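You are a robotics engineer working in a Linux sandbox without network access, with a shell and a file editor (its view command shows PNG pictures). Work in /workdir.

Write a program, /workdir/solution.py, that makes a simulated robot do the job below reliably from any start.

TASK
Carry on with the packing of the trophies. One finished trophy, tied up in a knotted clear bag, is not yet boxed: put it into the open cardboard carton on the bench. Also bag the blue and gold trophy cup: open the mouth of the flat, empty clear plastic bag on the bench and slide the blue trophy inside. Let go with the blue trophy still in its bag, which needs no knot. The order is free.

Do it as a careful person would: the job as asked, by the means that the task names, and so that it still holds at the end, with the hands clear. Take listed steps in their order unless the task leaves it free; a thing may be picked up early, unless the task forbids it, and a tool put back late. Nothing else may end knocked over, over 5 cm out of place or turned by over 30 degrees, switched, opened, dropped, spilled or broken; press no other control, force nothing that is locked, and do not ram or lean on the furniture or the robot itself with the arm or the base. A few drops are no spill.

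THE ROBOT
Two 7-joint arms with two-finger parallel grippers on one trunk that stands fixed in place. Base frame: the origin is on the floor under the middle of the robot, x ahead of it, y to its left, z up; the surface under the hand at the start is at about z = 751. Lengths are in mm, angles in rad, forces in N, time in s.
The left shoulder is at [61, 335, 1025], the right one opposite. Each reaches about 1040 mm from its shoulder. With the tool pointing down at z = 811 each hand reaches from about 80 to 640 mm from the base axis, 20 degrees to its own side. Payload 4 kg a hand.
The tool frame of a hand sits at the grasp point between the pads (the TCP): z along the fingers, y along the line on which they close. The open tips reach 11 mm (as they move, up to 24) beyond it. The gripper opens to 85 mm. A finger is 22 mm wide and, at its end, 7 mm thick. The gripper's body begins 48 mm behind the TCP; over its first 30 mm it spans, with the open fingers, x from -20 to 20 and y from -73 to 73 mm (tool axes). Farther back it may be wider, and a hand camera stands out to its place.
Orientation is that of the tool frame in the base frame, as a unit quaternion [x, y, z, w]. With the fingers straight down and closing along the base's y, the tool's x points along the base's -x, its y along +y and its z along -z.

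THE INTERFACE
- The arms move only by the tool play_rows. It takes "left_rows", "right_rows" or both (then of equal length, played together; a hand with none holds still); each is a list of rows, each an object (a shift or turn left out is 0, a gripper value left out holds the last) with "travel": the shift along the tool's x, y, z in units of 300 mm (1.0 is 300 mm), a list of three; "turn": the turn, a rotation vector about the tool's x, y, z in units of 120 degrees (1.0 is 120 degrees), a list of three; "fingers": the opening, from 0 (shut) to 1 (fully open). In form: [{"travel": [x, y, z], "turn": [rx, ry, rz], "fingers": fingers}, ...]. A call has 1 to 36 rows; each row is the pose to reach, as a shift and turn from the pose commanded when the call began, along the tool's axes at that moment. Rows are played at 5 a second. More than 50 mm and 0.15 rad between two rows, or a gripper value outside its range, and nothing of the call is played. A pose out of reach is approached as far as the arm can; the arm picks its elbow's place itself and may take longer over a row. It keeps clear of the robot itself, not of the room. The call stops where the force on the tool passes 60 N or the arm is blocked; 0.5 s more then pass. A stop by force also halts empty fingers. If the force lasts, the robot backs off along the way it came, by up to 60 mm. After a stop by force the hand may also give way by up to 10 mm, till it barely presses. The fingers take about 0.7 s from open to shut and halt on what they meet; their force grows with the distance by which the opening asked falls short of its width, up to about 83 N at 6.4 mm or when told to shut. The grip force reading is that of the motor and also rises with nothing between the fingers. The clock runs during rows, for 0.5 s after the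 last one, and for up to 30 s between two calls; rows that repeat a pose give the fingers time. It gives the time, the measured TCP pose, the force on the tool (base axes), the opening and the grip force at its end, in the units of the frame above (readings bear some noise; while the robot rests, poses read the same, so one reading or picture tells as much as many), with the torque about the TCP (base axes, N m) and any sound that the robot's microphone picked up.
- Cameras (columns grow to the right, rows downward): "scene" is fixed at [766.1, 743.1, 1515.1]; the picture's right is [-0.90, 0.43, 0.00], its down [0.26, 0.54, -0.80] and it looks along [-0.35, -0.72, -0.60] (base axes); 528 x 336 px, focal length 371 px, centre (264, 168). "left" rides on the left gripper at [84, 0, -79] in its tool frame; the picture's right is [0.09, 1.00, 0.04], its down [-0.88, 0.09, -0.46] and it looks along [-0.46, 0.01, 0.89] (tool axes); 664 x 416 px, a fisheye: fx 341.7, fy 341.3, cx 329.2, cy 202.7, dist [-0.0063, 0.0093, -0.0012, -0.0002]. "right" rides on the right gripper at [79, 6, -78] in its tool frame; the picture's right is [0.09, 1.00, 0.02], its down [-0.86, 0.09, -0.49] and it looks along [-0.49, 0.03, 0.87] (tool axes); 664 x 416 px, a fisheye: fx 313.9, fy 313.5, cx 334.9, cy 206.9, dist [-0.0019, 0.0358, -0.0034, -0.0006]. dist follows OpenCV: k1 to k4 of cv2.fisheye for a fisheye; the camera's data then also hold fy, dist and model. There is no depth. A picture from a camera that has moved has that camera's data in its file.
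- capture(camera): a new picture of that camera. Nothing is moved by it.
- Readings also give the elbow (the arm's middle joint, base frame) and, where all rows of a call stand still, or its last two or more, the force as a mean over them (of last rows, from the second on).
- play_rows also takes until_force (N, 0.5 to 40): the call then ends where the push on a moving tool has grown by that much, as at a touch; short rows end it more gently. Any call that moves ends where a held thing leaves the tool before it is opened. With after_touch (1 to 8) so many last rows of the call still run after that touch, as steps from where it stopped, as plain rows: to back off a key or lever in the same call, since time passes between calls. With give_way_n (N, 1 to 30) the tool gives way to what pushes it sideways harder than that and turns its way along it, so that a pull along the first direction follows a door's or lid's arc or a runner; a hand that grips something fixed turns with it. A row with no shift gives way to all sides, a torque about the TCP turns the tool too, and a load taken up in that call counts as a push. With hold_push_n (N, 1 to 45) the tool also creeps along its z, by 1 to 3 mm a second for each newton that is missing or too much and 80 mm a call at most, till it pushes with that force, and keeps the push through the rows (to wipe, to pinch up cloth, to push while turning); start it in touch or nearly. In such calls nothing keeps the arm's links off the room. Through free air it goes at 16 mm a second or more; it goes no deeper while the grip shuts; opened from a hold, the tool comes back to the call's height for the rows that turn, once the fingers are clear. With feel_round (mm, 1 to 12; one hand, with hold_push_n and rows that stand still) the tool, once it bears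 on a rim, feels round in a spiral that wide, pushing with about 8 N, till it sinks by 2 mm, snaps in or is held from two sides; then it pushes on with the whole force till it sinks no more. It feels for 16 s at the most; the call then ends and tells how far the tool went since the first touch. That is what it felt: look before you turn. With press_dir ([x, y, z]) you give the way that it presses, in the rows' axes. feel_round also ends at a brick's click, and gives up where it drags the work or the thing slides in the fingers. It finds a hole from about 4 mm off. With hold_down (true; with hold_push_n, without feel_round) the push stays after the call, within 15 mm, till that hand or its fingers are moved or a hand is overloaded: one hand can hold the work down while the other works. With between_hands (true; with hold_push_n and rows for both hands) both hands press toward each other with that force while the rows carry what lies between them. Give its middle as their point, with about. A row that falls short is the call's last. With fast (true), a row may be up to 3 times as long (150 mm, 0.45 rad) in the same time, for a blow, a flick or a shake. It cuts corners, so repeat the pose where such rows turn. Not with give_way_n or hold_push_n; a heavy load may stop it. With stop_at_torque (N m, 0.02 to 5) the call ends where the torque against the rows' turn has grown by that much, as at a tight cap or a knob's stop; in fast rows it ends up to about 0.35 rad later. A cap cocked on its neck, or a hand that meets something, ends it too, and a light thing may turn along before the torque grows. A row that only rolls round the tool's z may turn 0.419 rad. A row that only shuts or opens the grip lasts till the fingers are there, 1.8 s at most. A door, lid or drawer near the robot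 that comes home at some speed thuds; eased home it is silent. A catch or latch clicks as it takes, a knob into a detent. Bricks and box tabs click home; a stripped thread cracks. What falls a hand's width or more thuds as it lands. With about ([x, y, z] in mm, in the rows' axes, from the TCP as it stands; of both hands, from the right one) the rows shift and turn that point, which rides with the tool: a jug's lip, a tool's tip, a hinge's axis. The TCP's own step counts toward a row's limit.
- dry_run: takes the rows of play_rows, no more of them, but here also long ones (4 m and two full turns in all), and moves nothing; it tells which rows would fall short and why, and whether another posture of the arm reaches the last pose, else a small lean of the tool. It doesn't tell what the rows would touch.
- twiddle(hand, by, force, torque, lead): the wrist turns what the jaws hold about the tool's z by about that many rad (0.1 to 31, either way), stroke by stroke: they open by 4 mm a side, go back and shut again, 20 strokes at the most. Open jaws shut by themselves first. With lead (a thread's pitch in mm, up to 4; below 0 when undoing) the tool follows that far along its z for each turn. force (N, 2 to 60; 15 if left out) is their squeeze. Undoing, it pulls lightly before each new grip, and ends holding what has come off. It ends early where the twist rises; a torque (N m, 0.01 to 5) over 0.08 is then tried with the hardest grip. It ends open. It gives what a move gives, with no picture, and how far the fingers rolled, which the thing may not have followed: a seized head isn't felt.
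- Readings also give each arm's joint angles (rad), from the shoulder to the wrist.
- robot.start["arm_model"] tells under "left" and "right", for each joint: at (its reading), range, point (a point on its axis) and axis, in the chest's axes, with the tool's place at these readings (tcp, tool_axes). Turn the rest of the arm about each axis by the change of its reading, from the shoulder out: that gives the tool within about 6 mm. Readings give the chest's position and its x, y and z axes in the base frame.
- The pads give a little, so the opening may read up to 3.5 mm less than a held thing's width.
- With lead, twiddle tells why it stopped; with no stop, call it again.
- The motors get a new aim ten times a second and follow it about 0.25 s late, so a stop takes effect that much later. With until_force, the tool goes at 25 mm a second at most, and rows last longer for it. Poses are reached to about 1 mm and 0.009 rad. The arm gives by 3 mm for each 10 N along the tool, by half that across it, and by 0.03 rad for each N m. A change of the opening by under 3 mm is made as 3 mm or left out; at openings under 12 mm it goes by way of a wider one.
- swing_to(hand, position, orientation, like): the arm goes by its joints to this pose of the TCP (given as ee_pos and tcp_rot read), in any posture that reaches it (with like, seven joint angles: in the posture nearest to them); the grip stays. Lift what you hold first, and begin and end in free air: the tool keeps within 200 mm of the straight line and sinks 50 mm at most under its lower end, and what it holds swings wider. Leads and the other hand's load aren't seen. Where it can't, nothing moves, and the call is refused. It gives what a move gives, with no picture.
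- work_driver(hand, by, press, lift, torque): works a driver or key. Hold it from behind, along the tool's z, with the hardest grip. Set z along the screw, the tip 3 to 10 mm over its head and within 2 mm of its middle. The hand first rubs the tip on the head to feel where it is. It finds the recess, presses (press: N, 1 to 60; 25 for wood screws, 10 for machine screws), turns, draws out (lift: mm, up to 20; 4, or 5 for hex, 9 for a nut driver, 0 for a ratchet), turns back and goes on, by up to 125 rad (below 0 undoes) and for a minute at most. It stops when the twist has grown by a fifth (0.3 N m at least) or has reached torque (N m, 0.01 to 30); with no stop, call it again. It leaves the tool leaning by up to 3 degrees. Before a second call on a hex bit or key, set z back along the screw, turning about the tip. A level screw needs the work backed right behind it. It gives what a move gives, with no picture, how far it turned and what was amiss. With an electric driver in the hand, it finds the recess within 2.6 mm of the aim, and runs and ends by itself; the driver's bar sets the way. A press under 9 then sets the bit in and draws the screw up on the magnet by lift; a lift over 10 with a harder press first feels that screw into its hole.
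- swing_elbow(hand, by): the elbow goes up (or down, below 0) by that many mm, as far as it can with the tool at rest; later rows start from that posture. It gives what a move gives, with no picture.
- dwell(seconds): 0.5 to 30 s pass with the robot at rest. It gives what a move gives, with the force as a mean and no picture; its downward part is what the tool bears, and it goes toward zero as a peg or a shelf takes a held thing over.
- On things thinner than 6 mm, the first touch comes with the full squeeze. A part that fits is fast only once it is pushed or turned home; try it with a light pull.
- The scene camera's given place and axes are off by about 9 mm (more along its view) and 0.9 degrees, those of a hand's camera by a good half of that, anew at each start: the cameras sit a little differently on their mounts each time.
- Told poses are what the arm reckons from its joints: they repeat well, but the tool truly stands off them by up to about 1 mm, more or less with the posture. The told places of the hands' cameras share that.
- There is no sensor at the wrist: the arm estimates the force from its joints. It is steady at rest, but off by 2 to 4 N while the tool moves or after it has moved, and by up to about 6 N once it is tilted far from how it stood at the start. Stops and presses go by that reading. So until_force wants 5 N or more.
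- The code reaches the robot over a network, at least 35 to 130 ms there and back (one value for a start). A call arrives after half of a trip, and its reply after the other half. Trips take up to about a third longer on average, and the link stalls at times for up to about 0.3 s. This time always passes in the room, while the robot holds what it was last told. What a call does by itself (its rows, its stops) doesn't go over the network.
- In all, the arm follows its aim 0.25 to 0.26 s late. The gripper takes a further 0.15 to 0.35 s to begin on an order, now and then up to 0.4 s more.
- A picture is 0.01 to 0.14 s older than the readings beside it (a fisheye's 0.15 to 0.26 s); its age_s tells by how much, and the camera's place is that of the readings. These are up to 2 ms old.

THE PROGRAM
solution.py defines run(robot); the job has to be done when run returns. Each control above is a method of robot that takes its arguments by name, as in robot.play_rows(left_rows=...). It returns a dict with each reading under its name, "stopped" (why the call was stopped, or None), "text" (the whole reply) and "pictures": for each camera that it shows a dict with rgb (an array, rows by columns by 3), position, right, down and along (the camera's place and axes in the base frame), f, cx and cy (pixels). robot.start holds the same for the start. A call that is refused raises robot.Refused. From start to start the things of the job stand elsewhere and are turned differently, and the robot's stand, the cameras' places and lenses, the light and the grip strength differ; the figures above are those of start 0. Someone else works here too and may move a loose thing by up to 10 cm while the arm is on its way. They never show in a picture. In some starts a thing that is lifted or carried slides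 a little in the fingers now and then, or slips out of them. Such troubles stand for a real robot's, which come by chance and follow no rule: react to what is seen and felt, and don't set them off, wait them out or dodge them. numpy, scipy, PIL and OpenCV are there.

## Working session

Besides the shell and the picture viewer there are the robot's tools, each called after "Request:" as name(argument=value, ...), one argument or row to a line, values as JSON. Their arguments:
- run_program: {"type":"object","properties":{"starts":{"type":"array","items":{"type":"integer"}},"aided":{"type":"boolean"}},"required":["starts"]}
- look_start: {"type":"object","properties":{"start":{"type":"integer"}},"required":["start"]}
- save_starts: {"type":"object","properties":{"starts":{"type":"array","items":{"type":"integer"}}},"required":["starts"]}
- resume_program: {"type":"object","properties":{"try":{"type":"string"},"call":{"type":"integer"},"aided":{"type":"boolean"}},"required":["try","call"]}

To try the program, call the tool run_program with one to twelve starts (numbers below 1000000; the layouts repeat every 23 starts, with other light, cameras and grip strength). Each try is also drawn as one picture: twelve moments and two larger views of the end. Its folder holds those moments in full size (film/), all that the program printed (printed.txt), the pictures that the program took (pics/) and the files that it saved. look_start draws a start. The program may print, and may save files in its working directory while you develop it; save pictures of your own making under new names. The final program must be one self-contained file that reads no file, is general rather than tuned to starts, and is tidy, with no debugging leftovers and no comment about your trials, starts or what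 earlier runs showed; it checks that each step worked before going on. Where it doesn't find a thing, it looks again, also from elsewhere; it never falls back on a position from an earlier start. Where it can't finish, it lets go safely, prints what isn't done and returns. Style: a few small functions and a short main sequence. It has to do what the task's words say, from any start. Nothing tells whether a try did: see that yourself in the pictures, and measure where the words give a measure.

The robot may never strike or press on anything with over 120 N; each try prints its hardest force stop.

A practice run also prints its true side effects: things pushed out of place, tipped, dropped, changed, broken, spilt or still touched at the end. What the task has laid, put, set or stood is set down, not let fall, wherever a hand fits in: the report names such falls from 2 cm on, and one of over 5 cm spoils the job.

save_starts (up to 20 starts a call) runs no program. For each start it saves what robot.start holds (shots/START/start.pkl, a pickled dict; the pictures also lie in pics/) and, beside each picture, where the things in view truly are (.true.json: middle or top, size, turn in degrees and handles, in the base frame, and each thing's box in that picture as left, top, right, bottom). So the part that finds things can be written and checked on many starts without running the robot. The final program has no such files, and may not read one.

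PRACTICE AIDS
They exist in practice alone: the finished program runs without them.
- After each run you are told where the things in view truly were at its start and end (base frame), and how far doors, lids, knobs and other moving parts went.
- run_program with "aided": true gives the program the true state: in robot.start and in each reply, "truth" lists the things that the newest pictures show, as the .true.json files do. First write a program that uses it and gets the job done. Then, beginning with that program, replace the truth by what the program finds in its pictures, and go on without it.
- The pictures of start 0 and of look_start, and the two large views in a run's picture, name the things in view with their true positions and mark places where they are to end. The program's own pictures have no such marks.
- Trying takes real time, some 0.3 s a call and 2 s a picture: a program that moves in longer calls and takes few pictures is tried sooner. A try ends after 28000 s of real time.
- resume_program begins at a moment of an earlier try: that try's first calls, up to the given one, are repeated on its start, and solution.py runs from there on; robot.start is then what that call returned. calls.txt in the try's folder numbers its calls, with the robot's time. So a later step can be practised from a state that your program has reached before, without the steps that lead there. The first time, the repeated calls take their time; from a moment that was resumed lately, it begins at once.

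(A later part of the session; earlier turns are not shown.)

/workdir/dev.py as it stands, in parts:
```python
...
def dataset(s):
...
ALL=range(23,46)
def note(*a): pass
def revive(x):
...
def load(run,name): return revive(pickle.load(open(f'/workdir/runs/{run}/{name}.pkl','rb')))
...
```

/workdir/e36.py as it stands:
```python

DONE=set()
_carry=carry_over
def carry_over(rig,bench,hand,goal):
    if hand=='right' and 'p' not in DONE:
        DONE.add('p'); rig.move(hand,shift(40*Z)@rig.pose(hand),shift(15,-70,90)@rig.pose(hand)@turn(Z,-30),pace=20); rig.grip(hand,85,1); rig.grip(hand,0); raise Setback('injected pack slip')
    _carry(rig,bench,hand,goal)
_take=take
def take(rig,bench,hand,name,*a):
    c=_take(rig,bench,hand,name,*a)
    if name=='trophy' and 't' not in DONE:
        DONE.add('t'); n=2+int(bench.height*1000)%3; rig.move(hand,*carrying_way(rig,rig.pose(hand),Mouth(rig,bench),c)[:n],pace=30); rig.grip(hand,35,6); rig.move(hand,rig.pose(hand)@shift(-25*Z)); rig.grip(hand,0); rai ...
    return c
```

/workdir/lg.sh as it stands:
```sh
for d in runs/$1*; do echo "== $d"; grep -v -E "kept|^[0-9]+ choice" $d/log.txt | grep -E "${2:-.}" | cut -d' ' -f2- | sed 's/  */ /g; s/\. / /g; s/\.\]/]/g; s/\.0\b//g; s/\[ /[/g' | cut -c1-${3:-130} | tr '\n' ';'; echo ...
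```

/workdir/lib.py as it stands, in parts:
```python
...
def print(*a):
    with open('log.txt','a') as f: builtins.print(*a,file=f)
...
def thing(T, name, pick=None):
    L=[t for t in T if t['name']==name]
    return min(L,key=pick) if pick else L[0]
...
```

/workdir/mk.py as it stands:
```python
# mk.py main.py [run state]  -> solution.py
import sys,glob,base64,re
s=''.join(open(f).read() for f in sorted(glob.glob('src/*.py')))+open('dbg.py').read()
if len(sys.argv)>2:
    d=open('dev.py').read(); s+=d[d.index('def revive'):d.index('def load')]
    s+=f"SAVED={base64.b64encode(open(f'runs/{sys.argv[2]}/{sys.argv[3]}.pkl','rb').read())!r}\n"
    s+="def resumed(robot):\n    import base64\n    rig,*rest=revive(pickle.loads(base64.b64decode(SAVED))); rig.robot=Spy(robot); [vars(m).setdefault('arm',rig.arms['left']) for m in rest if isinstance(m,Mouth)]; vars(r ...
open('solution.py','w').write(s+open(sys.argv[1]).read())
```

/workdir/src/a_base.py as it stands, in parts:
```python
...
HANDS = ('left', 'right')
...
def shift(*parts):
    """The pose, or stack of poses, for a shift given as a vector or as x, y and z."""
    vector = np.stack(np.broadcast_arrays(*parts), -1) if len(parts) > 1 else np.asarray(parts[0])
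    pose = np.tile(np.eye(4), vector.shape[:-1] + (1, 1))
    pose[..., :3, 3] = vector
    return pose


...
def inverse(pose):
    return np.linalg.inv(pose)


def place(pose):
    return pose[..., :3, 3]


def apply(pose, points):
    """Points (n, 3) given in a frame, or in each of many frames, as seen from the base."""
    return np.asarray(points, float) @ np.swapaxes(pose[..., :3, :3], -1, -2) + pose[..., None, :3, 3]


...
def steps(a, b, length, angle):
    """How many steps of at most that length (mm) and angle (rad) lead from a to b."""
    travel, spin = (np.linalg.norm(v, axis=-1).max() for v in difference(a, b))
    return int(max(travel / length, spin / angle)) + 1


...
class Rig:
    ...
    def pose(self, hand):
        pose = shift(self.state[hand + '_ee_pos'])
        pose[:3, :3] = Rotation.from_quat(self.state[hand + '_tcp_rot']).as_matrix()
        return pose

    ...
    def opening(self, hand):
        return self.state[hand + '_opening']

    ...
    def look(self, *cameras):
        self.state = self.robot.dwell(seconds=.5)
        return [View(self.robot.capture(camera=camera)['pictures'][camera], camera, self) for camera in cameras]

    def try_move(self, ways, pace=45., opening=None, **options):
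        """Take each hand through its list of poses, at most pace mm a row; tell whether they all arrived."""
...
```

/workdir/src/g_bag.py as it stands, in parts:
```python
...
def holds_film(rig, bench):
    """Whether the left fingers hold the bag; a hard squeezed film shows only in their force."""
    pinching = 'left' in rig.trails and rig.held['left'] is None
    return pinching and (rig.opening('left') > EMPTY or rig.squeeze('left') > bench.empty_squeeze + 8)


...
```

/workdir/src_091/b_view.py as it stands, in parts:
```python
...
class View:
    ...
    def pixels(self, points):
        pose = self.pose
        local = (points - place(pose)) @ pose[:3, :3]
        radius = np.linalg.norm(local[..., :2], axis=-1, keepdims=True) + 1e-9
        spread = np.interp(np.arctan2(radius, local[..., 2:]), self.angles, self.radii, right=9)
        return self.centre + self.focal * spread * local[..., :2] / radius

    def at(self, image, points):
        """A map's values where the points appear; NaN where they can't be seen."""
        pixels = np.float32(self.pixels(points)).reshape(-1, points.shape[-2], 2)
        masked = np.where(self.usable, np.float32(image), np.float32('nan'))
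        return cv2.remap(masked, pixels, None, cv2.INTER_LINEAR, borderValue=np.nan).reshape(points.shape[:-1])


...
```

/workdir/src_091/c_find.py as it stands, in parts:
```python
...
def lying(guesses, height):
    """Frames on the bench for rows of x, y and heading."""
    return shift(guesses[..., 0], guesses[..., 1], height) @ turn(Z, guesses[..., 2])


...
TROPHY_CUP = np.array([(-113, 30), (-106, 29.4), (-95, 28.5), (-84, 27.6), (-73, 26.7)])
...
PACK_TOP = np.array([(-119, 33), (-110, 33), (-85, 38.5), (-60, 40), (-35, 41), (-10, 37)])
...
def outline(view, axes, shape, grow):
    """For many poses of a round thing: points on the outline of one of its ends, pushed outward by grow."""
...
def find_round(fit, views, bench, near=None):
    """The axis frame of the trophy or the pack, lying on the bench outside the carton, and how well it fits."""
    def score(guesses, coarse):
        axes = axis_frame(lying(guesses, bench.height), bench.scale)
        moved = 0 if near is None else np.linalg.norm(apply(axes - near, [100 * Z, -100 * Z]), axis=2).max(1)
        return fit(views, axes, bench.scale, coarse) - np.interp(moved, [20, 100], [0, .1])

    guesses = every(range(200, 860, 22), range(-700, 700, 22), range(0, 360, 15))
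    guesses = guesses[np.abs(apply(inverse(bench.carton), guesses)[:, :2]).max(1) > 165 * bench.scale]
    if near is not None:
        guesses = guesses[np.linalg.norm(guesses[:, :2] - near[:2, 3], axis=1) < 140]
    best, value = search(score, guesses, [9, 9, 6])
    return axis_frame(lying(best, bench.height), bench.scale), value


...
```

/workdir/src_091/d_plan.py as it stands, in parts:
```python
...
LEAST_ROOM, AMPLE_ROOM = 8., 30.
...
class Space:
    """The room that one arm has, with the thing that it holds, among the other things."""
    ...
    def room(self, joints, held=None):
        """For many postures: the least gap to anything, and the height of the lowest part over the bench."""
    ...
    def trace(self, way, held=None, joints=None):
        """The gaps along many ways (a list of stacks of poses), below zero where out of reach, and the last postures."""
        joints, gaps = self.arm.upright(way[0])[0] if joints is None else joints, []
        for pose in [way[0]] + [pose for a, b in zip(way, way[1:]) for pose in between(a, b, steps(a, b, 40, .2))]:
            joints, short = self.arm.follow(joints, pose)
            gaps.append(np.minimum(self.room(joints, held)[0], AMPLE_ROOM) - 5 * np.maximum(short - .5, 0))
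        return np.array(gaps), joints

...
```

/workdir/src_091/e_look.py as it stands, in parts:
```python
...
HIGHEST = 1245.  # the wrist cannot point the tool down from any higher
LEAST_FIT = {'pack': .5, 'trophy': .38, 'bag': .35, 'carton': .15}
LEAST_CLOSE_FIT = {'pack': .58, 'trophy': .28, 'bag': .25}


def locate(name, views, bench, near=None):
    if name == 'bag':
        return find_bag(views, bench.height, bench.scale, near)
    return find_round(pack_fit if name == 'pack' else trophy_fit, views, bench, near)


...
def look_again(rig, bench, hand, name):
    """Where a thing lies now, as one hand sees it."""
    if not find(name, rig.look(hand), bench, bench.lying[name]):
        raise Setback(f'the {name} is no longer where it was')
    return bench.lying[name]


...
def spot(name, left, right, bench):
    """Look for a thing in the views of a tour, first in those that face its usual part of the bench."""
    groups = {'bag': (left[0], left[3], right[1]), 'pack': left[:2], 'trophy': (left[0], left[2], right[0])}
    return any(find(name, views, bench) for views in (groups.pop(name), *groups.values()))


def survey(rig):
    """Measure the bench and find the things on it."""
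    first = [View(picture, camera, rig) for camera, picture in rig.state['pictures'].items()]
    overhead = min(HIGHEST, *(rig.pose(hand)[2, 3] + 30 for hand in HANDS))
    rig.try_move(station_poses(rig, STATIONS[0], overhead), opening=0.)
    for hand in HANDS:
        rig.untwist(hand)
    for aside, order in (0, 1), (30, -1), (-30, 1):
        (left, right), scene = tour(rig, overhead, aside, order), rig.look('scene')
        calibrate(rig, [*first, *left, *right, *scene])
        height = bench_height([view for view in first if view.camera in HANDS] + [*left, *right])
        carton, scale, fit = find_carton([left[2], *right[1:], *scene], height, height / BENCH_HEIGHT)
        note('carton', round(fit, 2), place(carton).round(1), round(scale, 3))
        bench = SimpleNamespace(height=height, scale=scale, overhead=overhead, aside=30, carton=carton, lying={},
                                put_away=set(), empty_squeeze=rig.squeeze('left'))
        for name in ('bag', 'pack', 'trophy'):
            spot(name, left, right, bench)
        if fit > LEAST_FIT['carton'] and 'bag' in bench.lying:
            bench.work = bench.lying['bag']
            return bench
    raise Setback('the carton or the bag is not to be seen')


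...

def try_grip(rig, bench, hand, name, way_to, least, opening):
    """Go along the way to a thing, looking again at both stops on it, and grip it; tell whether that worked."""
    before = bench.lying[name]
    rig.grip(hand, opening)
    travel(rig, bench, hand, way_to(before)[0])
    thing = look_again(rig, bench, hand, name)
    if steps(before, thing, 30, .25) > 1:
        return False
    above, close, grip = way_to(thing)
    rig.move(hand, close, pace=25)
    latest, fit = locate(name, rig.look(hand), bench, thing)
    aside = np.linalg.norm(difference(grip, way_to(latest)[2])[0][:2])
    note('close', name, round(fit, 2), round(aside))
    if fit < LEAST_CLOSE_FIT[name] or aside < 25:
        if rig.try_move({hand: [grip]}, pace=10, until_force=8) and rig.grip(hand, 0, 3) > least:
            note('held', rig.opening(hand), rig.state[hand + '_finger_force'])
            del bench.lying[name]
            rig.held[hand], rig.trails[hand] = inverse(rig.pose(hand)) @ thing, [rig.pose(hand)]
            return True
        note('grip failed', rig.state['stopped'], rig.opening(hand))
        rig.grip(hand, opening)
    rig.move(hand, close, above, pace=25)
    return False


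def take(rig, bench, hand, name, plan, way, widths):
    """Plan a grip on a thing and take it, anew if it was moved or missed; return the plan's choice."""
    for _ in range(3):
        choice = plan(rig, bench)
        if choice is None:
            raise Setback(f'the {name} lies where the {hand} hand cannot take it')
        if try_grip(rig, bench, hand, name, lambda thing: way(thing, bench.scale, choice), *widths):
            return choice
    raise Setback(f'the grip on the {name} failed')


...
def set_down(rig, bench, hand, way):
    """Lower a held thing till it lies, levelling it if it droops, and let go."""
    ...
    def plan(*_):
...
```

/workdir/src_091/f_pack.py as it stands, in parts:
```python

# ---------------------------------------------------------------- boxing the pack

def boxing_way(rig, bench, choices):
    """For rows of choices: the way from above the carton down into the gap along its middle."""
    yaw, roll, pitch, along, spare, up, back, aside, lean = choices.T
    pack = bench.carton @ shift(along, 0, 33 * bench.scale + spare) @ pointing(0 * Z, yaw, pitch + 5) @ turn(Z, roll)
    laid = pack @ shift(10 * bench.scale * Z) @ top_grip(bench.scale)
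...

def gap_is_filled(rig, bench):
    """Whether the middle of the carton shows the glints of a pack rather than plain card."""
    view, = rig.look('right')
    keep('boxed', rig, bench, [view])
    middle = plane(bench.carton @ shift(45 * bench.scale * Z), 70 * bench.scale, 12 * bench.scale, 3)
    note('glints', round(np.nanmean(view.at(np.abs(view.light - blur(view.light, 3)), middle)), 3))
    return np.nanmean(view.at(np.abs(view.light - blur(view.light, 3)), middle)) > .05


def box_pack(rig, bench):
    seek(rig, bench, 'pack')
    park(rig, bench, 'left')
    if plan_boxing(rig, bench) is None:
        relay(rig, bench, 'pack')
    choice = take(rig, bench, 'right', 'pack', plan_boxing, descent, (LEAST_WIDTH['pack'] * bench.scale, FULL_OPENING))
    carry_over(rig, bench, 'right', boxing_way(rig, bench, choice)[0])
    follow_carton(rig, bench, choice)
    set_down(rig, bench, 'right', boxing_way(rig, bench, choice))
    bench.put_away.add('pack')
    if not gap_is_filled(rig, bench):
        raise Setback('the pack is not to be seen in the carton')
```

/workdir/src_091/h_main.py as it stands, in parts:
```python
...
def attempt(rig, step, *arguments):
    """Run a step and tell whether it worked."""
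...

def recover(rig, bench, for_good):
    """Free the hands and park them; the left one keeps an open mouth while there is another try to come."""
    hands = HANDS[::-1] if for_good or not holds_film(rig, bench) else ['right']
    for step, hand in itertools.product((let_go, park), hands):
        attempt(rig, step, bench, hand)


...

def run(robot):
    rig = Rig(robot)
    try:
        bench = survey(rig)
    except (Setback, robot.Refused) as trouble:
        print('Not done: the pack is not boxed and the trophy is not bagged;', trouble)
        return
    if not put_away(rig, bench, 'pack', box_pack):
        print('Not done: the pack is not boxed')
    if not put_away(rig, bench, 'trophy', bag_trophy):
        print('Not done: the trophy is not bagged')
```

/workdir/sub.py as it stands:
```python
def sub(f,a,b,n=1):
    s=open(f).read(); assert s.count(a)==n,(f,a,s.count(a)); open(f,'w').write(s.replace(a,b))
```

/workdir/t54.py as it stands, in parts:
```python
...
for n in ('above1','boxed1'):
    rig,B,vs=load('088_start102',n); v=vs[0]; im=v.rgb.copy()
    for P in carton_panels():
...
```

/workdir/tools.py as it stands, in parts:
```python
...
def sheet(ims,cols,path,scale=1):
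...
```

```bash
cd /workdir && cp -r src src_112 && cat >> e36.py <<'E'
_plan=plan_bagging
def plan_bagging(rig,bench):
    if bench.scale<1.05 and 'r' not in DONE: DONE.add('r'); return None
    return _plan(rig,bench)
E
python mk.py e36.py
```

```text
(no output)
```

Request:
run_program(
  starts=[37,41,38,29],
  aided=true,
)

```text
start 37: the program ran to its end; ended at 571 s after 267 calls; force stops 0; side effects: stock cup lies mostly off the cloth; picture: runs/113_start37/film.png
truly, at the start (base frame, mm): knotted trophy pack middle [333.0, 365.0, 881.0], turned 22.0 degrees; packing carton middle [903.0, -524.0, 934.0], turned -78.0 degrees; trophy cup middle [362.0, -211.0, 890.0], turned 92.0 degrees; clear plastic bag middle [664.0, 95.0, 857.0]
truly, at the end (base frame, mm): knotted trophy pack middle [910.0, -527.0, 903.0], turned -165.0 degrees; packing carton middle [903.0, -524.0, 934.0], turned -78.0 degrees; trophy cup middle [357.0, -189.0, 890.0], turned 90.0 degrees; clear plastic bag middle [645.0, 93.0, 861.0]; packing carton near flap middle [690.0, -570.0, 1070.0], turned to 140.5 degrees (shut 0.0, open 140.0); trophy lid middle [461.0, 692.0, 872.0], turned -29.0 degrees; trophy cup middle [543.0, 408.0, 890.0], turned -78.0 degrees; trophy lid middle [538.0, 648.0, 872.0], turned -29.0 degrees; lid tray middle [522.0, 709.0, 868.0], turned -29.0 degrees
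truly, parts that move: packing carton near flap turns from 0 (shut) to 140 (open) degrees: 140.3 at the start, 140.3 to 140.5 on the way, 140.5 at the end; packing carton left flap turns from 0 (shut) to 125 (open) degrees: 125.1 at the start, 125.1 to 125.3 on the way, 125.3 at the end; packing carton rear flap turns from 0 (shut) to 110 (open) degrees: 96 at the start, 96 to 96 on the way, 96 at the end; packing carton right flap turns from 0 (shut) to 110 (open) degrees: 104 at the start, 104 to 104.1 on the way, 104.1 at the end
Setback: injected pack slip
Setback: injected trophy slip 2 2.8
Setback: the grip on the trophy failed
Setback: the grip on the trophy failed
Not done: the trophy is not bagged

start 41: the program ran to its end; ended at 380 s after 187 calls; force stops 0; side effects: stock cup is still touched; stock cup lies mostly off the cloth; picture: runs/113_start41/film.png
truly, at the start (base frame, mm): knotted trophy pack middle [396.0, 216.0, 764.0], turned -1.0 degrees; packing carton middle [626.0, -322.0, 811.0], turned -8.0 degrees; trophy cup middle [399.0, -290.0, 773.0], turned 104.0 degrees; clear plastic bag middle [664.0, -54.0, 743.0]; packing carton left flap middle [444.0, -296.0, 941.0], turned to 125.0 degrees (shut 0.0, open 125.0); packing carton rear flap middle [647.0, -178.0, 957.0], turned to 96.0 degrees (shut 0.0, open 110.0)
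truly, at the end (base frame, mm): knotted trophy pack middle [632.0, -315.0, 771.0], turned 81.0 degrees; packing carton middle [626.0, -322.0, 811.0], turned -8.0 degrees; trophy cup middle [236.0, 293.0, 758.0], turned 128.0 degrees; clear plastic bag middle [649.0, -48.0, 747.0]; packing carton left flap middle [444.0, -296.0, 941.0], turned to 125.1 degrees (shut 0.0, open 125.0); packing carton near flap middle [598.0, -513.0, 932.0], turned to 140.2 degrees (shut 0.0, open 140.0)
truly, parts that move: packing carton left flap turns from 0 (shut) to 125 (open) degrees: 125 at the start, 125 to 125.1 on the way, 125.1 at the end; packing carton rear flap turns from 0 (shut) to 110 (open) degrees: 96 at the start, 96 to 96 on the way, 96 at the end; packing carton near flap turns from 0 (shut) to 140 (open) degrees: 140.1 at the start, 140.1 to 140.2 on the way, 140.2 at the end; packing carton right flap turns from 0 (shut) to 110 (open) degrees: 104 at the start, 104 to 104 on the way, 104 at the end
Setback: injected pack slip
Setback: the trophy lies where the left hand cannot take it
Setback: injected trophy slip 4 0.0
Setback: the trophy is not to be seen on the bench
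Not done: the trophy is not bagged

start 38: the program ran to its end; ended at 566 s after 252 calls; force stops 0; side effects: stock cup lies mostly off the cloth; picture: runs/113_start38/film.png
truly, at the start (base frame, mm): knotted trophy pack middle [407.0, 295.0, 873.0], turned 21.0 degrees; packing carton middle [817.0, -635.0, 927.0], turned 9.0 degrees; trophy cup middle [366.0, -287.0, 883.0], turned 66.0 degrees; clear plastic bag middle [702.0, -18.0, 849.0]
truly, at the end (base frame, mm): knotted trophy pack middle [846.0, -644.0, 899.0], turned -81.0 degrees; packing carton middle [824.0, -634.0, 927.0], turned 9.0 degrees; trophy cup middle [363.0, -132.0, 883.0], turned 82.0 degrees; clear plastic bag middle [691.0, -14.0, 852.0]; packing carton left flap middle [618.0, -667.0, 1074.0], turned to 125.1 degrees (shut 0.0, open 125.0)
truly, parts that move: packing carton left flap turns from 0 (shut) to 125 (open) degrees: 125 at the start, 125 to 125.1 on the way, 125.1 at the end; packing carton rear flap turns from 0 (shut) to 110 (open) degrees: 96 at the start, 96 to 96 on the way, 96 at the end; packing carton near flap turns from 0 (shut) to 140 (open) degrees: 140.2 at the start, 140.2 to 140.4 on the way, 140.4 at the end; packing carton right flap turns from 0 (shut) to 110 (open) degrees: 104 at the start, 104 to 104.1 on the way, 104.1 at the end
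Setback: injected pack slip
Setback: the grip on the trophy failed
Setback: the grip on the trophy failed
Setback: injected trophy slip 3 3.7
Not done: the trophy is not bagged

start 29: the program ran to its end; ended at 480 s after 242 calls; force stops 0; side effects: stock cup lies mostly off the cloth; picture: runs/113_start29/film.png
truly, at the start (base frame, mm): knotted trophy pack middle [393.0, 397.0, 855.0], turned 5.0 degrees; packing carton middle [859.0, -574.0, 907.0], turned -41.0 degrees; trophy cup middle [400.0, -184.0, 864.0], turned 89.0 degrees; clear plastic bag middle [714.0, 103.0, 831.0]
truly, at the end (base frame, mm): knotted trophy pack middle [864.0, -572.0, 877.0], turned -131.0 degrees; packing carton middle [859.0, -574.0, 907.0], turned -41.0 degrees; trophy cup middle [356.0, 298.0, 864.0], turned 44.0 degrees; clear plastic bag middle [691.0, 110.0, 835.0]; packing carton left flap middle [703.0, -440.0, 1052.0], turned to 125.2 degrees (shut 0.0, open 125.0); trophy lid middle [569.0, 644.0, 846.0], turned 22.0 degrees; trophy cup middle [610.0, 418.0, 864.0], turned -81.0 degrees
truly, parts that move: packing carton left flap turns from 0 (shut) to 125 (open) degrees: 125.1 at the start, 125.1 to 125.2 on the way, 125.2 at the end; packing carton near flap turns from 0 (shut) to 140 (open) degrees: 140.2 at the start, 140.2 to 140.3 on the way, 140.3 at the end; packing carton rear flap turns from 0 (shut) to 110 (open) degrees: 96 at the start, 96 to 96 on the way, 96 at the end; packing carton right flap turns from 0 (shut) to 110 (open) degrees: 104 at the start, 104 to 104.1 on the way, 104.1 at the end
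Setback: injected pack slip
Setback: injected trophy slip 4 0.0
Setback: the trophy is not to be seen on the bench
Setback: the trophy is not to be seen on the bench
Not done: the trophy is not bagged
```

```bash
cd /workdir && bash lg.sh 113 'pinch|bare|SET|False|find (pack|trophy)|held|laid|fail|glints|REFUS' 100
```

```text
== runs/113_start29
find pack 0.92 [384 394 859];find trophy 0.58 [400 -183 859];find pack 0.96 [0 -6 4];held 58.4 55.9;laid 26 [-2.3 0.9 5.8] 57.6;find pack 0.91 [3 -5 1];held 57.2 55.5;SETBACK injected pack slip 166.3;find pack 0.57 [383 83 859];find pack 0.77 [-1 -3 -7];held 56.4 54;laid 59 [2 0.7 -2.8] 54;glints 0.101;pinch 45 [27 -5] (5.2, 1.3) 1.6 57.6;find trophy 0.64 [-1 2 -6];held 6.4 56.7;SETBACK injected trophy slip 4 0 381.9;find trophy 0.31 [354 298 859];find trophy 0.16 [700 499 859];find trophy 0.37 [776 352 859];SETBACK the trophy is not to be seen on the bench 416.3;find trophy 0.29 [355 297 859];find trophy 0.15 [715 270 859];find trophy 0.38 [775 352 859];SETBACK the trophy is not to be seen on the bench 443.5;
== runs/113_start37
find pack 0.96 [326 362 884];find trophy 0.54 [361 -211 884];find pack 0.98 [2 -3 15];held 56.8 27.8;SETBACK injected pack slip 79.5;find pack 0.86 [315 246 884];find pack 0.96 [1 0 9];held 58.5 28.8;REFUSED swing 0.7 [-0.04 0.72 0.17 0.41 -0.05 1.86 -0.32] [-0.27 0.65 -0 0.39 -0.25 1.33 -1.02];laid 52 [5 0.2 1.6] 56.3;glints 0.137;pinch 46 [27 -5] (5.9, 1.8) 1.7 31.8;find trophy 0.7 [-0 2 -3];held 6.4 31.8;SETBACK injected trophy slip 2 2.8 301.9;find trophy 0.51 [356 -190 884];find trophy 0.56 [-0 1 -3];find trophy 0.55 [-0 1 -3];find trophy 0.55 [-0 1 -3];SETBACK the grip on the trophy failed 433.5;find trophy 0.55 [-0 1 -3];find trophy 0.57 [-0 0 -3];find trophy 0.54 [-0 1 -3];SETBACK the grip on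 the trophy failed 522.2;
== runs/113_start38
find pack 0.72 [399 291 876];find trophy 0.59 [364 -287 876];find pack 0.94 [1 2 13];held 55.9 44.9;SETBACK injected pack slip 83.2;find pack 0.53 [374 200 876];find pack 0.58 [-1 -7 -9];held 58.5 43.6;laid 67 [-1 1.5 2.5] 48.1;glints 0.151;pinch 46 [28 -6] (8.5, 0.1) 1.5 22.1;find trophy 0.6 [-0 -0 -2];find trophy 0.63 [-0 -0 -3];find trophy 0.62 [-0 -0 -2];SETBACK the grip on the trophy failed 315.6;find trophy 0.6 [-0 0 -3];find trophy 0.63 [-0 -0 -2];find trophy 0.6 [-0 0 -2];SETBACK the grip on the trophy failed 408.2;find trophy 0.62 [-0 0 -2];held 6.7 46.6;SETBACK injected trophy slip 3 3.7 486.2;STOP call 226 play_rows row 21 (right hand): the held thing left the tool; the commanded [-0.9, -0.7;
== runs/113_start41
find pack 0.76 [388 211 769];find trophy 0.45 [398 -291 769];find pack 0.98 [1 -4 8];held 48 86.8;SETBACK injected pack slip 82.6;find pack 0.77 [478 143 769];find pack 0.98 [1 -6 6];held 48 85.5;laid 38 [0.4 0.6 0.6] 48;glints 0.142;SETBACK the trophy lies where the left hand cannot take it 217.4;pinch 40 [23 -6] (7.4, 1.9) 1.2 61.4;find trophy 0.64 [-1 -6 -6];held 5.9 93.5;SETBACK injected trophy slip 4 0 312.6;find trophy 0.24 [594 230 769];find trophy 0.23 [594 231 769];find trophy 0.34 [696 95 769];SETBACK the trophy is not to be seen on the bench 343.3;
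```

```bash
cd /workdir && grep -h "close trophy" runs/113_start3[78]/log.txt | cut -d' ' -f4- | tr '\n' ';'; echo; grep -h "close trophy" runs/0[89]*/log.txt runs/10*/log.txt | cut -d' ' -f4- | tr '\n' ';'; echo; grep -h "close pack" runs/08[89]*/log.txt runs/09*/log.txt runs/11*/log.txt | cut -d' ' -f4- | tr '\n' ';'; echo; tail -4 runs/113_start38/log.txt | cut -c1-200; grep -B6 "cannot take" runs/113_start41/log.txt | cut -c1-220; ls runs/113_start38/pics | tail -40 | grep png | tr '\n' ' '
```

```text
0.34 5;0.36 28;0.33 27;0.35 27;0.35 28;0.44 28;0.35 29;0.33 29;0.34 28;0.35 29;0.35 29;0.34 29;0.35 29;0.33 6;
0.5 4;0.3 13;0.39 7;0.44 8;0.31 24;0.27 17;0.37 2;0.37 3;0.5 17;0.33 16;0.31 10;0.44 11;0.45 6;0.25 15;0.4 8;0.37 9;0.37 2;0.42 6;0.42 5;0.5 1;0.49 6;0.37 3;0.32 3;0.27 1;0.5 9;0.47 9;0.29 5;0.4 14;0.4 13;0.47 9;0.48 13;0.51 6;0.38 5;
0.8 7;0.75 10;0.8 8;0.82 7;0.86 6;0.86 8;0.84 6;0.77 6;0.81 8;0.81 15;0.78 1;0.84 15;0.82 11;0.86 10;0.83 14;0.82 12;0.82 12;0.82 5;0.8 7;0.87 8;0.83 4;0.82 5;0.81 8;0.74 9;0.84 5;0.82 9;0.73 13;0.77 9;0.65 1;0.82 5;0.82 3;0.76 6;0.79 13;0.8 3;0.83 10;
1556 close trophy 0.33 6
1578 held 6.7 46.6
1628 SETBACK injected trophy slip 3 3.7 486.2
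1727 STOP call 226 play_rows row 21 (right hand): the held thing left the tool; the commanded [-0.9, -0.7, 1.0] [-2.3, 5.0, -1.9]
264 carton again 0.35 [ 2. -2.  0.]
264 kept above 1 at call 87
340 STOP call 90 play_rows row 12 (right hand): the force on the tool changed by as much as [-0.7, -0.2, 1.4] [0.4, 0.6, 0.6]
340 laid 38 [0.4 0.6 0.6] 48.0
382 kept boxed 1 at call 95
382 glints 0.142
395 SETBACK the trophy lies where the left hand cannot take it 217.4
098_right.png 110_right.png 111_scene.png 121_right.png 137_left.png 148_left.png 161_right.png 164_right.png 170_right.png 173_right.png 179_right.png 182_right.png 209_right.png 212_right.png 217_right.png 220_right.png 226_right.png 229_right.png 253_right.png 257_right.png 
```

```bash
cd /workdir && cat > t65.py <<'E'
from dev import *
import json
def closes(name):
  for f in sorted(glob.glob(f'runs/0[89]*/near_{name}[12].pkl')+glob.glob(f'runs/1*/near_{name}[12].pkl')):
    d=f.split('/')[1]
    if name=='pack' and d<'088': continue
    (v,),bench,near,frame=load(d,os.path.basename(f)[:-4])
    J=sorted(glob.glob(f'runs/{d}/pics/*_right.json')); P=[json.load(open(j)) for j in J]
    i=[i for i,p in enumerate(P) if np.allclose(p['position'],place(v.told),atol=.2)]
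    if not i or i[0]+1>=len(P): continue
    p=P[i[0]+1]
    if np.linalg.norm(p['position']-place(v.told))>150: continue
    t=shift(p['position']); t[:3,:3]=np.transpose([p['right'],p['down'],p['along']])
    dd={k:getattr(v,k) for k in ('camera','mounts','focal','centre','angles','radii','usable')}
    w=revive(('View',dict(dd,told=t,rgb=cv2.imread(J[i[0]+1][:-4]+'png')[...,::-1].copy())))
    yield d,w,bench,frame if steps(near,frame,8,.06)>1 else near
if __name__=='__main__':
  for name,fit in ('trophy',trophy_fit),('pack',pack_fit):
    R=[]; ims=[]
    for d,w,bench,T in closes(name):
        A=np.array([T]+[shift(r*np.cos(a),r*np.sin(a),0)@T for r in (30,60) for a in np.arange(8)*np.pi/4])
        R.append(fit([w],A,bench.scale,.4))
        if d[:3]=='113' and len(ims)<4 and name=='trophy':
            im=w.rgb.copy()
            for q in w.pixels(outline(w,T[None],TROPHY_CUP*bench.scale,0))[0]: cv2.circle(im,tuple(np.int32(q)),3,(255,0,0),-1)
            ims.append(im)
    R=np.array(R); print(name,len(R),np.sort(R[:,0])[:8].round(2),np.median(R[:,0]).round(2),'\n',np.median(R[:,1:],0).round(2))
    if ims: sheet(ims,4,'v/s.png',.5)
E
python t65.py
```

```text
trophy 40 [0.14 0.16 0.17 0.17 0.18 0.18 0.19 0.2 ] 0.25 
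 [ 0.04  0.12  0.22  0.07 -0.02 -0.01  0.15  0.15 -0.14 -0.06  0.15 -0.05 -0.08 -0.06  0.05 -0.03]
pack 24 [0.68 0.68 0.69 0.73 0.75 0.75 0.75 0.77] 0.8 
 [-0.22 -0.23  0.16 -0.29 -0.29 -0.34  0.27 -0.16 -0.41 -0.24 -0.03 -0.25 -0.57 -0.35  0.04 -0.26]
```

View /workdir/v/s.png

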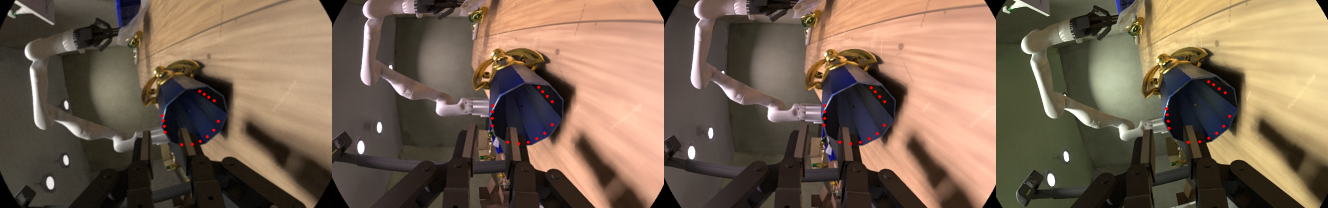

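```bash
cd /workdir && python - <<'E'
from sub import sub
f='src/e_look.py'
s=open(f).read()
sub(f,"""LEAST_CLOSE_FIT = {'pack': .58, 'trophy': .28, 'bag': .25}
""","""LEAST_CLOSE_FIT = {'pack': .5, 'trophy': .28, 'bag': .25}
LEAST_FIT_AT_HAND = {'pack': .35, 'trophy': .05}
FITS = {'pack': pack_fit, 'trophy': trophy_fit}
""")
sub(f,"pack_fit if name == 'pack' else trophy_fit, views","FITS[name], views")
sub(f,s[s.index("    latest, fit = locate("):s.index("        if rig.try_move({hand: [grip]}")],"""    fit, = FITS[name](rig.look(hand), thing[None], bench.scale, .4)
    note('close', name, round(fit, 2))
    if fit > LEAST_FIT_AT_HAND[name] or not wary:
""")
sub(f,"def try_grip(rig, bench, hand, name, way_to, least, opening):","def try_grip(rig, bench, hand, name, way_to, wary, least, opening):")
sub(f,"""    for _ in range(3):
        choice = plan(rig, bench)""","""    for wary in True, True, False, False:
        choice = plan(rig, bench)""")
sub(f,"bench.scale, choice), *widths):","bench.scale, choice), wary, *widths):")
E
cat > t66.py <<'E'
from dev import *
ims=[]
for d in ['113_start38','091_start129','088_start102','089_start130','113_start29','089_start133','089_start125','091_start25']:
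    rig,bench,views=load(d,'above1'); im=views[0].rgb.copy(); cv2.putText(im,f"{d[9:]} {rig.opening('right')}",(5,30),0,1,(255,0,0),2); ims.append(im)
    for q in views[0].pixels(outline(views[0],(rig.pose('right')@rig.held['right'])[None],PACK_TOP*bench.scale,0))[0]: cv2.circle(im,tuple(np.int32(q)),4,(255,0,0),-1)
sheet(ims,4,'v/s.png',.5)
E
python t66.py; grep -h "find pack.* \[ *-\?[0-9]\{1,2\}\. " runs/0[89]*/log.txt runs/1*/log.txt | awk '{print $4}' | sort | head -5 | tr '\n' ' '
```

```text
0.58 0.69 0.73 0.77 0.79 
```

View /workdir/v/s.png

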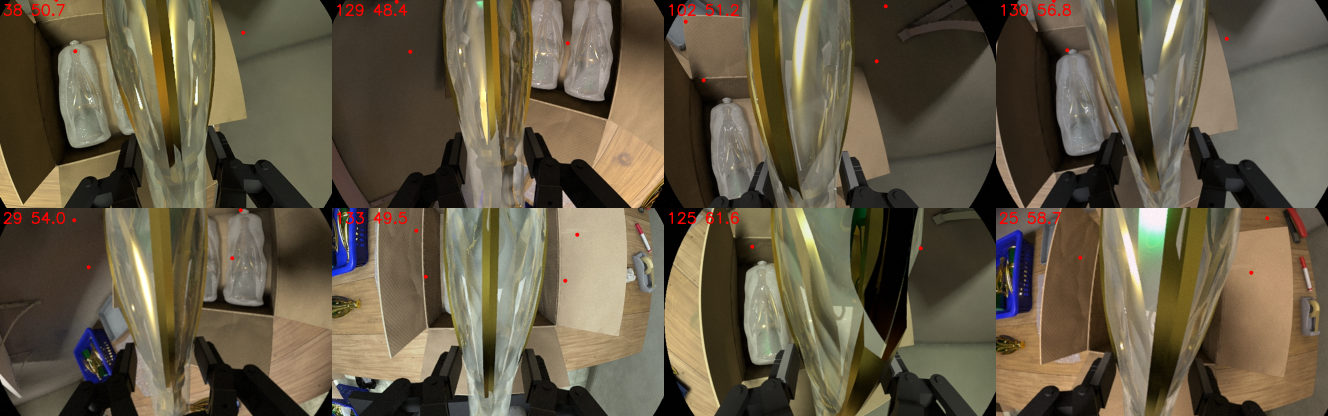

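```bash
cd /workdir && python - <<'E'
from sub import sub
f='src/f_pack.py'
sub(f,'''def gap_is_filled(''','''def allow_for_slide(rig, bench, way):
    """The way, set back as far as the tapered pack has slid out of the fingers and the hand has room."""
    slid = 2.5 * max(PACK_WIDTH * bench.scale - rig.opening('right'), 0)
    ways = [pose @ shift(np.linspace(-slid, 0, 8), 0, 0) for pose in way]
    gaps = Space(rig, bench, 'right').trace(ways)[0].min(0)
    note('slid', round(slid), gaps.round())
    return [poses[np.argmax(gaps >= min(LEAST_ROOM / 2, gaps[-1]))] for poses in ways]


def gap_is_filled(''')
sub(f,"set_down(rig, bench, 'right', boxing_way(rig, bench, choice))","set_down(rig, bench, 'right', allow_for_slide(rig, bench, boxing_way(rig, bench, choice)))")
sub(f,"""boxing the pack

""","""boxing the pack

PACK_WIDTH = 51.5  # where it is gripped


""")
f='src/c_find.py'
sub(f,"""    if near is not None:
        guesses = guesses[np.linalg""","""    guesses = guesses[apply(inverse(bench.work), guesses) @ [1, .8, 0] < 70 * bench.scale]  # the stock lies beyond
    if near is not None:
        guesses = guesses[np.linalg""")
f='src/e_look.py'
s=open(f).read()
sub(f,s[s.index("        for name in ('bag', 'pack', 'trophy'):"):s.index("            return bench\n")],"""        if fit > LEAST_FIT['carton'] and spot('bag', left, right, bench):
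            bench.work = bench.lying['bag']
            for name in FITS:
                spot(name, left, right, bench)
""")
sub(f,"'trophy': .38","'trophy': .28")
f='src/h_main.py'
s=open(f).read()
sub(f,s[s.index("def recover"):s.index("def run(")],'''def recover(rig, bench, keep_mouth):
    """Free the hands and park them; the left one may keep holding the bag's mouth open."""
    hands = ['right'] if keep_mouth and holds_film(rig, bench) else HANDS[::-1]
    for step, hand in itertools.product((let_go, park), hands):
        attempt(rig, step, bench, hand)


def put_away(rig, bench, name, step):
    """Try a step several times, but not again once its thing has been let go where it belongs."""
    for keep_mouth in True, False, True, False:
        if attempt(rig, step, bench):
            return True
        recover(rig, bench, keep_mouth and name not in bench.put_away)
        if name in bench.put_away:
            break
    return False


''')
E
cat > t67.py <<'E'
from dev import *
import dev
dev.note=lambda *a: print(*a)
for d in ['113_start38','091_start129','088_start102','089_start133','113_start41']:
    rig,bench,views=load(d,'above1'); c=[l for l in open(f'runs/{d}/log.txt').read().split('carton again')[0].split('\n') if 'choice' in l][-1]
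    c=np.array(c.split('[')[1].split(']')[0].split(),float); dev.allow_for_slide(rig,bench,boxing_way(rig,bench,c))
for s in list(range(23,46)):
    rig,views,tr=dataset(s)
    if s==23: print(tr.keys(),[v.camera[0] for v in views])
    break
E
python t67.py; ls t*.py | tr '\n' ' '; grep -l "spot(" t*.py
```

```text
slid 18 [-3. -1.  1.  3.  5.  7.  9. 11.]
slid 24 [ 9. 12. 15. 18. 18. 17. 17. 13.]
slid 18 [-49. -45. -41. -37. -33. -29. -25. -20.]
slid 3 [ 8.  8.  8.  9.  9.  9.  9. 10.]
slid 6 [11. 12. 13. 14. 15. 16. 17. 18.]
dict_keys(['zt', 'k', 'carton', 'pack', 'trophy', 'bag', 'zv']) ['s', 'r', 'l', 'l', 'r', 'l', 'r', 'l', 'r', 'l', 'r', 's']
t1.py t10.py t11.py t12.py t13.py t14.py t15.py t16.py t17.py t18.py t19.py t2.py t20.py t21.py t22.py t23.py t24.py t25.py t26.py t27.py t28.py t29.py t3.py t30.py t31.py t32.py t33.py t34.py t35.py t36.py t37.py t38.py t39.py t4.py t40.py t41.py t42.py t43.py t44.py t45.py t5.py t50.py t51.py t52.py t53.py t54.py t55.py t6.py t60.py t61.py t62.py t63.py t64.py t65.py t66.py t67.py t7.py t8.py t8b.py t9.py tools.py tv.py 
```

```bash
cd /workdir && cat > t68.py <<'E'
from dev import *
import multiprocessing as mp
def one(s):
    rig,views,tr=dataset(s); left,right=views[3:11:2],views[4:11:2]; k=tr['k']; h=tr['zv']
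    bench=SimpleNamespace(height=h,scale=k,carton=lying(np.array(tr['carton']),h),lying={})
    spot('bag',left,right,bench); bench.work=bench.lying['bag']; out=[s]
    for n in FITS:
        spot(n,left,right,bench); out+=[round(np.linalg.norm(place(bench.lying[n])[:2]-tr[n][:2])), round(apply(inverse(bench.work),[tr[n]])[0]@[1,.8,0]/k)]
    def other(fit,at): return lambda v,axes,sc,co: fit(v,axes,sc,co)-(np.linalg.norm(place(axes)[:,:2]-at[:2],axis=1)<220)
    for n in FITS: out.append(round(max(find_round(other(FITS[n],tr[n]),g,bench)[1] for g in ((left[0],left[3],right[1]),left[:2],(left[0],left[2],right[0]))),2))
    return ' '.join(map(str,out))
with mp.Pool(4) as p: print(*p.map(one,ALL),sep=' | ')
E
OMP_NUM_THREADS=1 python t68.py
```

```text
23 6 -118 2 -446 0.35 0.15 | 24 7 -100 2 -485 0.55 0.18 | 25 9 -104 1 -485 0.64 0.2 | 26 6 -95 0 -484 0.55 0.14 | 27 6 -82 2 -487 0.47 0.18 | 28 10 -113 2 -483 0.38 0.14 | 29 8 -83 1 -486 0.53 0.21 | 30 10 -115 2 -484 0.3 0.18 | 31 10 -101 1 -483 0.54 0.15 | 32 6 -78 2 -447 0.39 0.19 | 33 10 -94 1 -483 0.56 0.17 | 34 6 -114 1 -484 0.43 0.18 | 35 8 -111 0 -484 0.45 0.17 | 36 7 -104 1 -485 0.33 0.16 | 37 7 -85 1 -488 0.42 0.17 | 38 9 -78 1 -484 0.39 0.17 | 39 8 -91 2 -484 0.36 0.14 | 40 5 -95 1 -486 0.33 0.24 | 41 10 -97 1 -446 0.31 0.16 | 42 7 -92 1 -449 0.56 0.2 | 43 4 -106 1 -489 0.5 0.15 | 44 8 -102 1 -450 0.58 0.17 | 45 8 -118 1 -484 0.47 0.23
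```

```bash
cd /workdir && python - <<'E'
s=open('t68.py').read()
a=s.index("    for n in FITS: out.append"); b=s.index("    return ' '")
s=s[:a]+"""    out=[s]
    for i,g in enumerate(((left[0],left[3],right[1]),left[:2],(left[0],left[2],right[0]))):
        T,f=find_round(other(pack_fit,tr['pack']),g,bench)
        if f>.45: out+=[i,round(f,2),(place(inverse(bench.work)@T)[:2]/k).round()]
"""+s[b:].replace('ALL','[24,25,26,29,31,33,42,44]')
open('t69.py','w').write(s)
E
OMP_NUM_THREADS=1 python t69.py
```

```text
24 1 0.55 [-36.  52.] | 25 1 0.64 [-29.  48.] | 26 1 0.57 [-29.  50.] | 29 1 0.53 [-32.  47.] | 31 1 0.54 [-27.  48.] | 33 1 0.56 [-31.  49.] | 42 1 0.56 [-29.  51.] | 44 1 0.58 [-31.  54.]
```

```bash
cd /workdir && python - <<'E'
from sub import sub
f='src/c_find.py'
sub(f,"""    guesses = guesses[apply(inverse(bench.work), guesses) @ [1, .8, 0] < 70 * bench.scale]  # the stock lies beyond
""","""    guesses = guesses[apply(inverse(bench.work), guesses)[:, :2].min(1) < -130 * bench.scale]
""")
sub(f,"lying on the bench outside the carton, and how well it fits.","lying clear of the carton, the bag and the stock, and its fit.")
E
OMP_NUM_THREADS=1 python t68.py | tr '|' '\n' | awk '{printf "%s:%s,%s,%s,%s ",$1,$2,$4,$6,$7}'; python mk.py e36.py
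```

```text
23:6,2,0.35,0.28 24:7,2,0.34,0.37 25:9,1,0.32,0.25 26:6,0,0.27,0.21 27:6,2,0.37,0.18 28:10,2,0.38,0.23 29:8,1,0.26,0.21 30:9,2,0.23,0.31 31:10,1,0.27,0.16 32:6,2,0.39,0.21 33:10,2,0.31,0.17 34:6,2,0.32,0.25 35:8,0,0.45,0.23 36:8,1,0.31,0.27 37:7,1,0.25,0.18 38:9,1,0.39,0.2 39:8,1,0.35,0.34 40:5,1,0.3,0.37 41:9,1,0.31,0.39 42:7,1,0.25,0.2 43:7,0,0.5,0.18 44:8,1,0.27,0.17 45:8,1,0.28,0.34 
```

Request:
run_program(
  starts=[37,38,29,43],
  aided=true,
)

```text
start 37: the program ran to its end; ended at 1045 s after 450 calls; force stops 0; side effects: stock cup lies mostly off the cloth; picture: runs/114_start37/film.png
truly, at the start (base frame, mm): knotted trophy pack middle [333.0, 365.0, 881.0], turned 22.0 degrees; packing carton middle [903.0, -524.0, 934.0], turned -78.0 degrees; trophy cup middle [362.0, -211.0, 890.0], turned 92.0 degrees; clear plastic bag middle [664.0, 95.0, 857.0]
truly, at the end (base frame, mm): knotted trophy pack middle [906.0, -523.0, 903.0], turned -167.0 degrees; packing carton middle [903.0, -524.0, 934.0], turned -78.0 degrees; trophy cup middle [412.0, -252.0, 890.0], turned 90.0 degrees; clear plastic bag middle [621.0, 79.0, 867.0]; packing carton near flap middle [690.0, -570.0, 1070.0], turned to 140.4 degrees (shut 0.0, open 140.0); trophy lid middle [461.0, 692.0, 872.0], turned -29.0 degrees; trophy cup middle [543.0, 408.0, 890.0], turned -78.0 degrees; trophy lid middle [538.0, 648.0, 872.0], turned -29.0 degrees; lid tray middle [522.0, 709.0, 868.0], turned -29.0 degrees
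truly, parts that move: packing carton near flap turns from 0 (shut) to 140 (open) degrees: 140.3 at the start, 140.3 to 140.4 on the way, 140.4 at the end; packing carton left flap turns from 0 (shut) to 125 (open) degrees: 125.1 at the start, 125.1 to 125.2 on the way, 125.2 at the end; packing carton rear flap turns from 0 (shut) to 110 (open) degrees: 96 at the start, 96 to 96 on the way, 96 at the end; packing carton right flap turns from 0 (shut) to 110 (open) degrees: 104 at the start, 104 to 104.1 on the way, 104.1 at the end
Setback: injected pack slip
Setback: injected trophy slip 3 2.8
Setback: the trophy did not slide into the bag
Setback: the trophy did not slide into the bag
Setback: the mouth of the bag did not open
Not done: the trophy is not bagged

start 38: the program ran to its end; ended at 463 s after 217 calls; force stops 0; side effects: none; picture: runs/114_start38/film.png
truly, at the start (base frame, mm): knotted trophy pack middle [407.0, 295.0, 873.0], turned 21.0 degrees; packing carton middle [817.0, -635.0, 927.0], turned 9.0 degrees; trophy cup middle [366.0, -287.0, 883.0], turned 66.0 degrees; clear plastic bag middle [702.0, -18.0, 849.0]
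truly, at the end (base frame, mm): packing carton middle [817.0, -635.0, 927.0], turned 9.0 degrees; trophy cup middle [713.0, -22.0, 883.0], turned -24.0 degrees; clear plastic bag middle [695.0, -27.0, 879.0]; trophy cup middle [620.0, 309.0, 883.0], turned -85.0 degrees; trophy cup middle [898.0, 166.0, 892.0], turned 157.0 degrees
truly, parts that move: packing carton left flap turns from 0 (shut) to 125 (open) degrees: 125 at the start, 125 to 125.1 on the way, 125.1 at the end; packing carton rear flap turns from 0 (shut) to 110 (open) degrees: 96 at the start, 96 to 96 on the way, 96 at the end; packing carton right flap turns from 0 (shut) to 110 (open) degrees: 104 at the start, 104 to 104.1 on the way, 104.1 at the end; packing carton near flap turns from 0 (shut) to 140 (open) degrees: 140.2 at the start, 140.2 to 140.4 on the way, 140.4 at the end
Setback: injected pack slip
Setback: injected trophy slip 2 0.0

start 29: the program ran to its end; ended at 580 s after 258 calls; force stops 0; side effects: none; picture: runs/114_start29/film.png
truly, at the start (base frame, mm): knotted trophy pack middle [393.0, 397.0, 855.0], turned 5.0 degrees; packing carton middle [859.0, -574.0, 907.0], turned -41.0 degrees; trophy cup middle [400.0, -184.0, 864.0], turned 89.0 degrees; clear plastic bag middle [714.0, 103.0, 831.0]
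truly, at the end (base frame, mm): knotted trophy pack middle [861.0, -566.0, 878.0], turned -131.0 degrees; packing carton middle [859.0, -574.0, 907.0], turned -41.0 degrees; trophy cup middle [728.0, 101.0, 865.0], turned -14.0 degrees; clear plastic bag middle [713.0, 98.0, 861.0]; trophy cup middle [610.0, 418.0, 864.0], turned -81.0 degrees; trophy cup middle [893.0, 294.0, 873.0], turned -162.0 degrees
truly, parts that move: packing carton left flap turns from 0 (shut) to 125 (open) degrees: 125.1 at the start, 125.1 to 125.2 on the way, 125.2 at the end; packing carton near flap turns from 0 (shut) to 140 (open) degrees: 140.2 at the start, 140.2 to 140.4 on the way, 140.4 at the end; packing carton rear flap turns from 0 (shut) to 110 (open) degrees: 96 at the start, 96 to 96 on the way, 96 at the end; packing carton right flap turns from 0 (shut) to 110 (open) degrees: 104 at the start, 104 to 104.1 on the way, 104.1 at the end
Setback: injected pack slip
Setback: injected trophy slip 3 4.0

start 43: the program crashed; ended at 199 s after 120 calls; force stops 0; side effects: stock cup is still touched; stock cup lies mostly off the cloth; picture: runs/114_start43/film.png
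truly, at the start (base frame, mm): knotted trophy pack middle [310.0, 323.0, 778.0], turned 19.0 degrees; packing carton middle [787.0, -498.0, 826.0], turned -180.0 degrees; trophy cup middle [380.0, -179.0, 787.0], turned 96.0 degrees; clear plastic bag middle [633.0, 113.0, 757.0]; packing carton right flap middle [624.0, -498.0, 968.0], turned to 104.0 degrees (shut 0.0, open 110.0); packing carton near flap middle [786.0, -302.0, 949.0], turned to 140.2 degrees (shut 0.0, open 140.0)
truly, at the end (base frame, mm): knotted trophy pack middle [323.0, 203.0, 778.0], turned 50.0 degrees; packing carton middle [787.0, -498.0, 826.0], turned -180.0 degrees; trophy cup middle [381.0, -179.0, 787.0], turned 92.0 degrees; clear plastic bag middle [633.0, 113.0, 757.0]; trophy lid middle [430.0, 621.0, 770.0], turned -9.0 degrees; trophy cup middle [506.0, 386.0, 787.0], turned -74.0 degrees; trophy lid middle [509.0, 608.0, 770.0], turned -9.0 degrees; trophy lid middle [443.0, 699.0, 770.0], turned -9.0 degrees; lid tray middle [476.0, 653.0, 767.0], turned -9.0 degrees
truly, parts that move: packing carton right flap turns from 0 (shut) to 110 (open) degrees: 104 at the start, 104 to 104 on the way, 104 at the end; packing carton near flap turns from 0 (shut) to 140 (open) degrees: 140.2 at the start, 140.2 to 140.2 on the way, 140.2 at the end; packing carton rear flap turns from 0 (shut) to 110 (open) degrees: 96 at the start, 96 to 96 on the way, 96 at the end
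Setback: injected pack slip
Setback: the pack lies where the right hand cannot take it
Setback: the pack lies where the right hand cannot take it
Setback: the pack lies where the right hand cannot take it
Not done: the pack is not boxed
Traceback (most recent call last):
  File "solution.py", line 1285, in run
    if not put_away(rig, bench, 'trophy', bag_trophy):
           ~~~~~~~~^^^^^^^^^^^^^^^^^^^^^^^^^^^^^^^^^^
  File "solution.py", line 1268, in put_away
    if attempt(rig, step, bench):
       ~~~~~~~^^^^^^^^^^^^^^^^^^
  File "solution.py", line 1250, in attempt
    step(rig, *arguments)
    ~~~~^^^^^^^^^^^^^^^^^
  File "solution.py", line 1228, in bag_trophy
    relay(rig, bench, 'trophy')
    ~~~~~^^^^^^^^^^^^^^^^^^^^^^
  File "solution.py", line 929, in relay
    way = laying(take(rig, bench, hand, name, plan, descent, (LEAST_WIDTH[name] * bench.scale, FULL_OPENING)))
                 ~~~~^^^^^^^^^^^^^^^^^^^^^^^^^^^^^^^^^^^^^^^^^^^^^^^^^^^^^^^^^^^^^^^^^^^^^^^^^^^^^^^^^^^^^^^^
  File "solution.py", line 1331, in take
    DONE.add('t'); n=2+int(bench.height*1000)%3; rig.move(hand,*carrying_way(rig,rig.pose(hand),Mouth(rig,bench),c)[:n],pace=30); rig.grip(hand,35,6); rig.move(hand,rig.pose(hand)@shift(-25*Z)); rig.grip(hand,0); raise Setback(f'injected trophy slip {n} {rig.opening(hand)}')
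                                                                ~~~~~~~~~~~~^^^^^^^^^^^^^^^^^^^^^^^^^^^^^^^^^^^^^^^
  File "solution.py", line 1067, in carrying_way
    side, _, _, back, first_swing, first_yaw, second_yaw, out, first_up, up, aside = choices.T
    ^^^^^^^^^^^^^^^^^^^^^^^^^^^^^^^^^^^^^^^^^^^^^^^^^^^^^^^^^^^^^^^^^^^^^^^^^^^^^^
ValueError: not enough values to unpack (expected 11, got 2)
```

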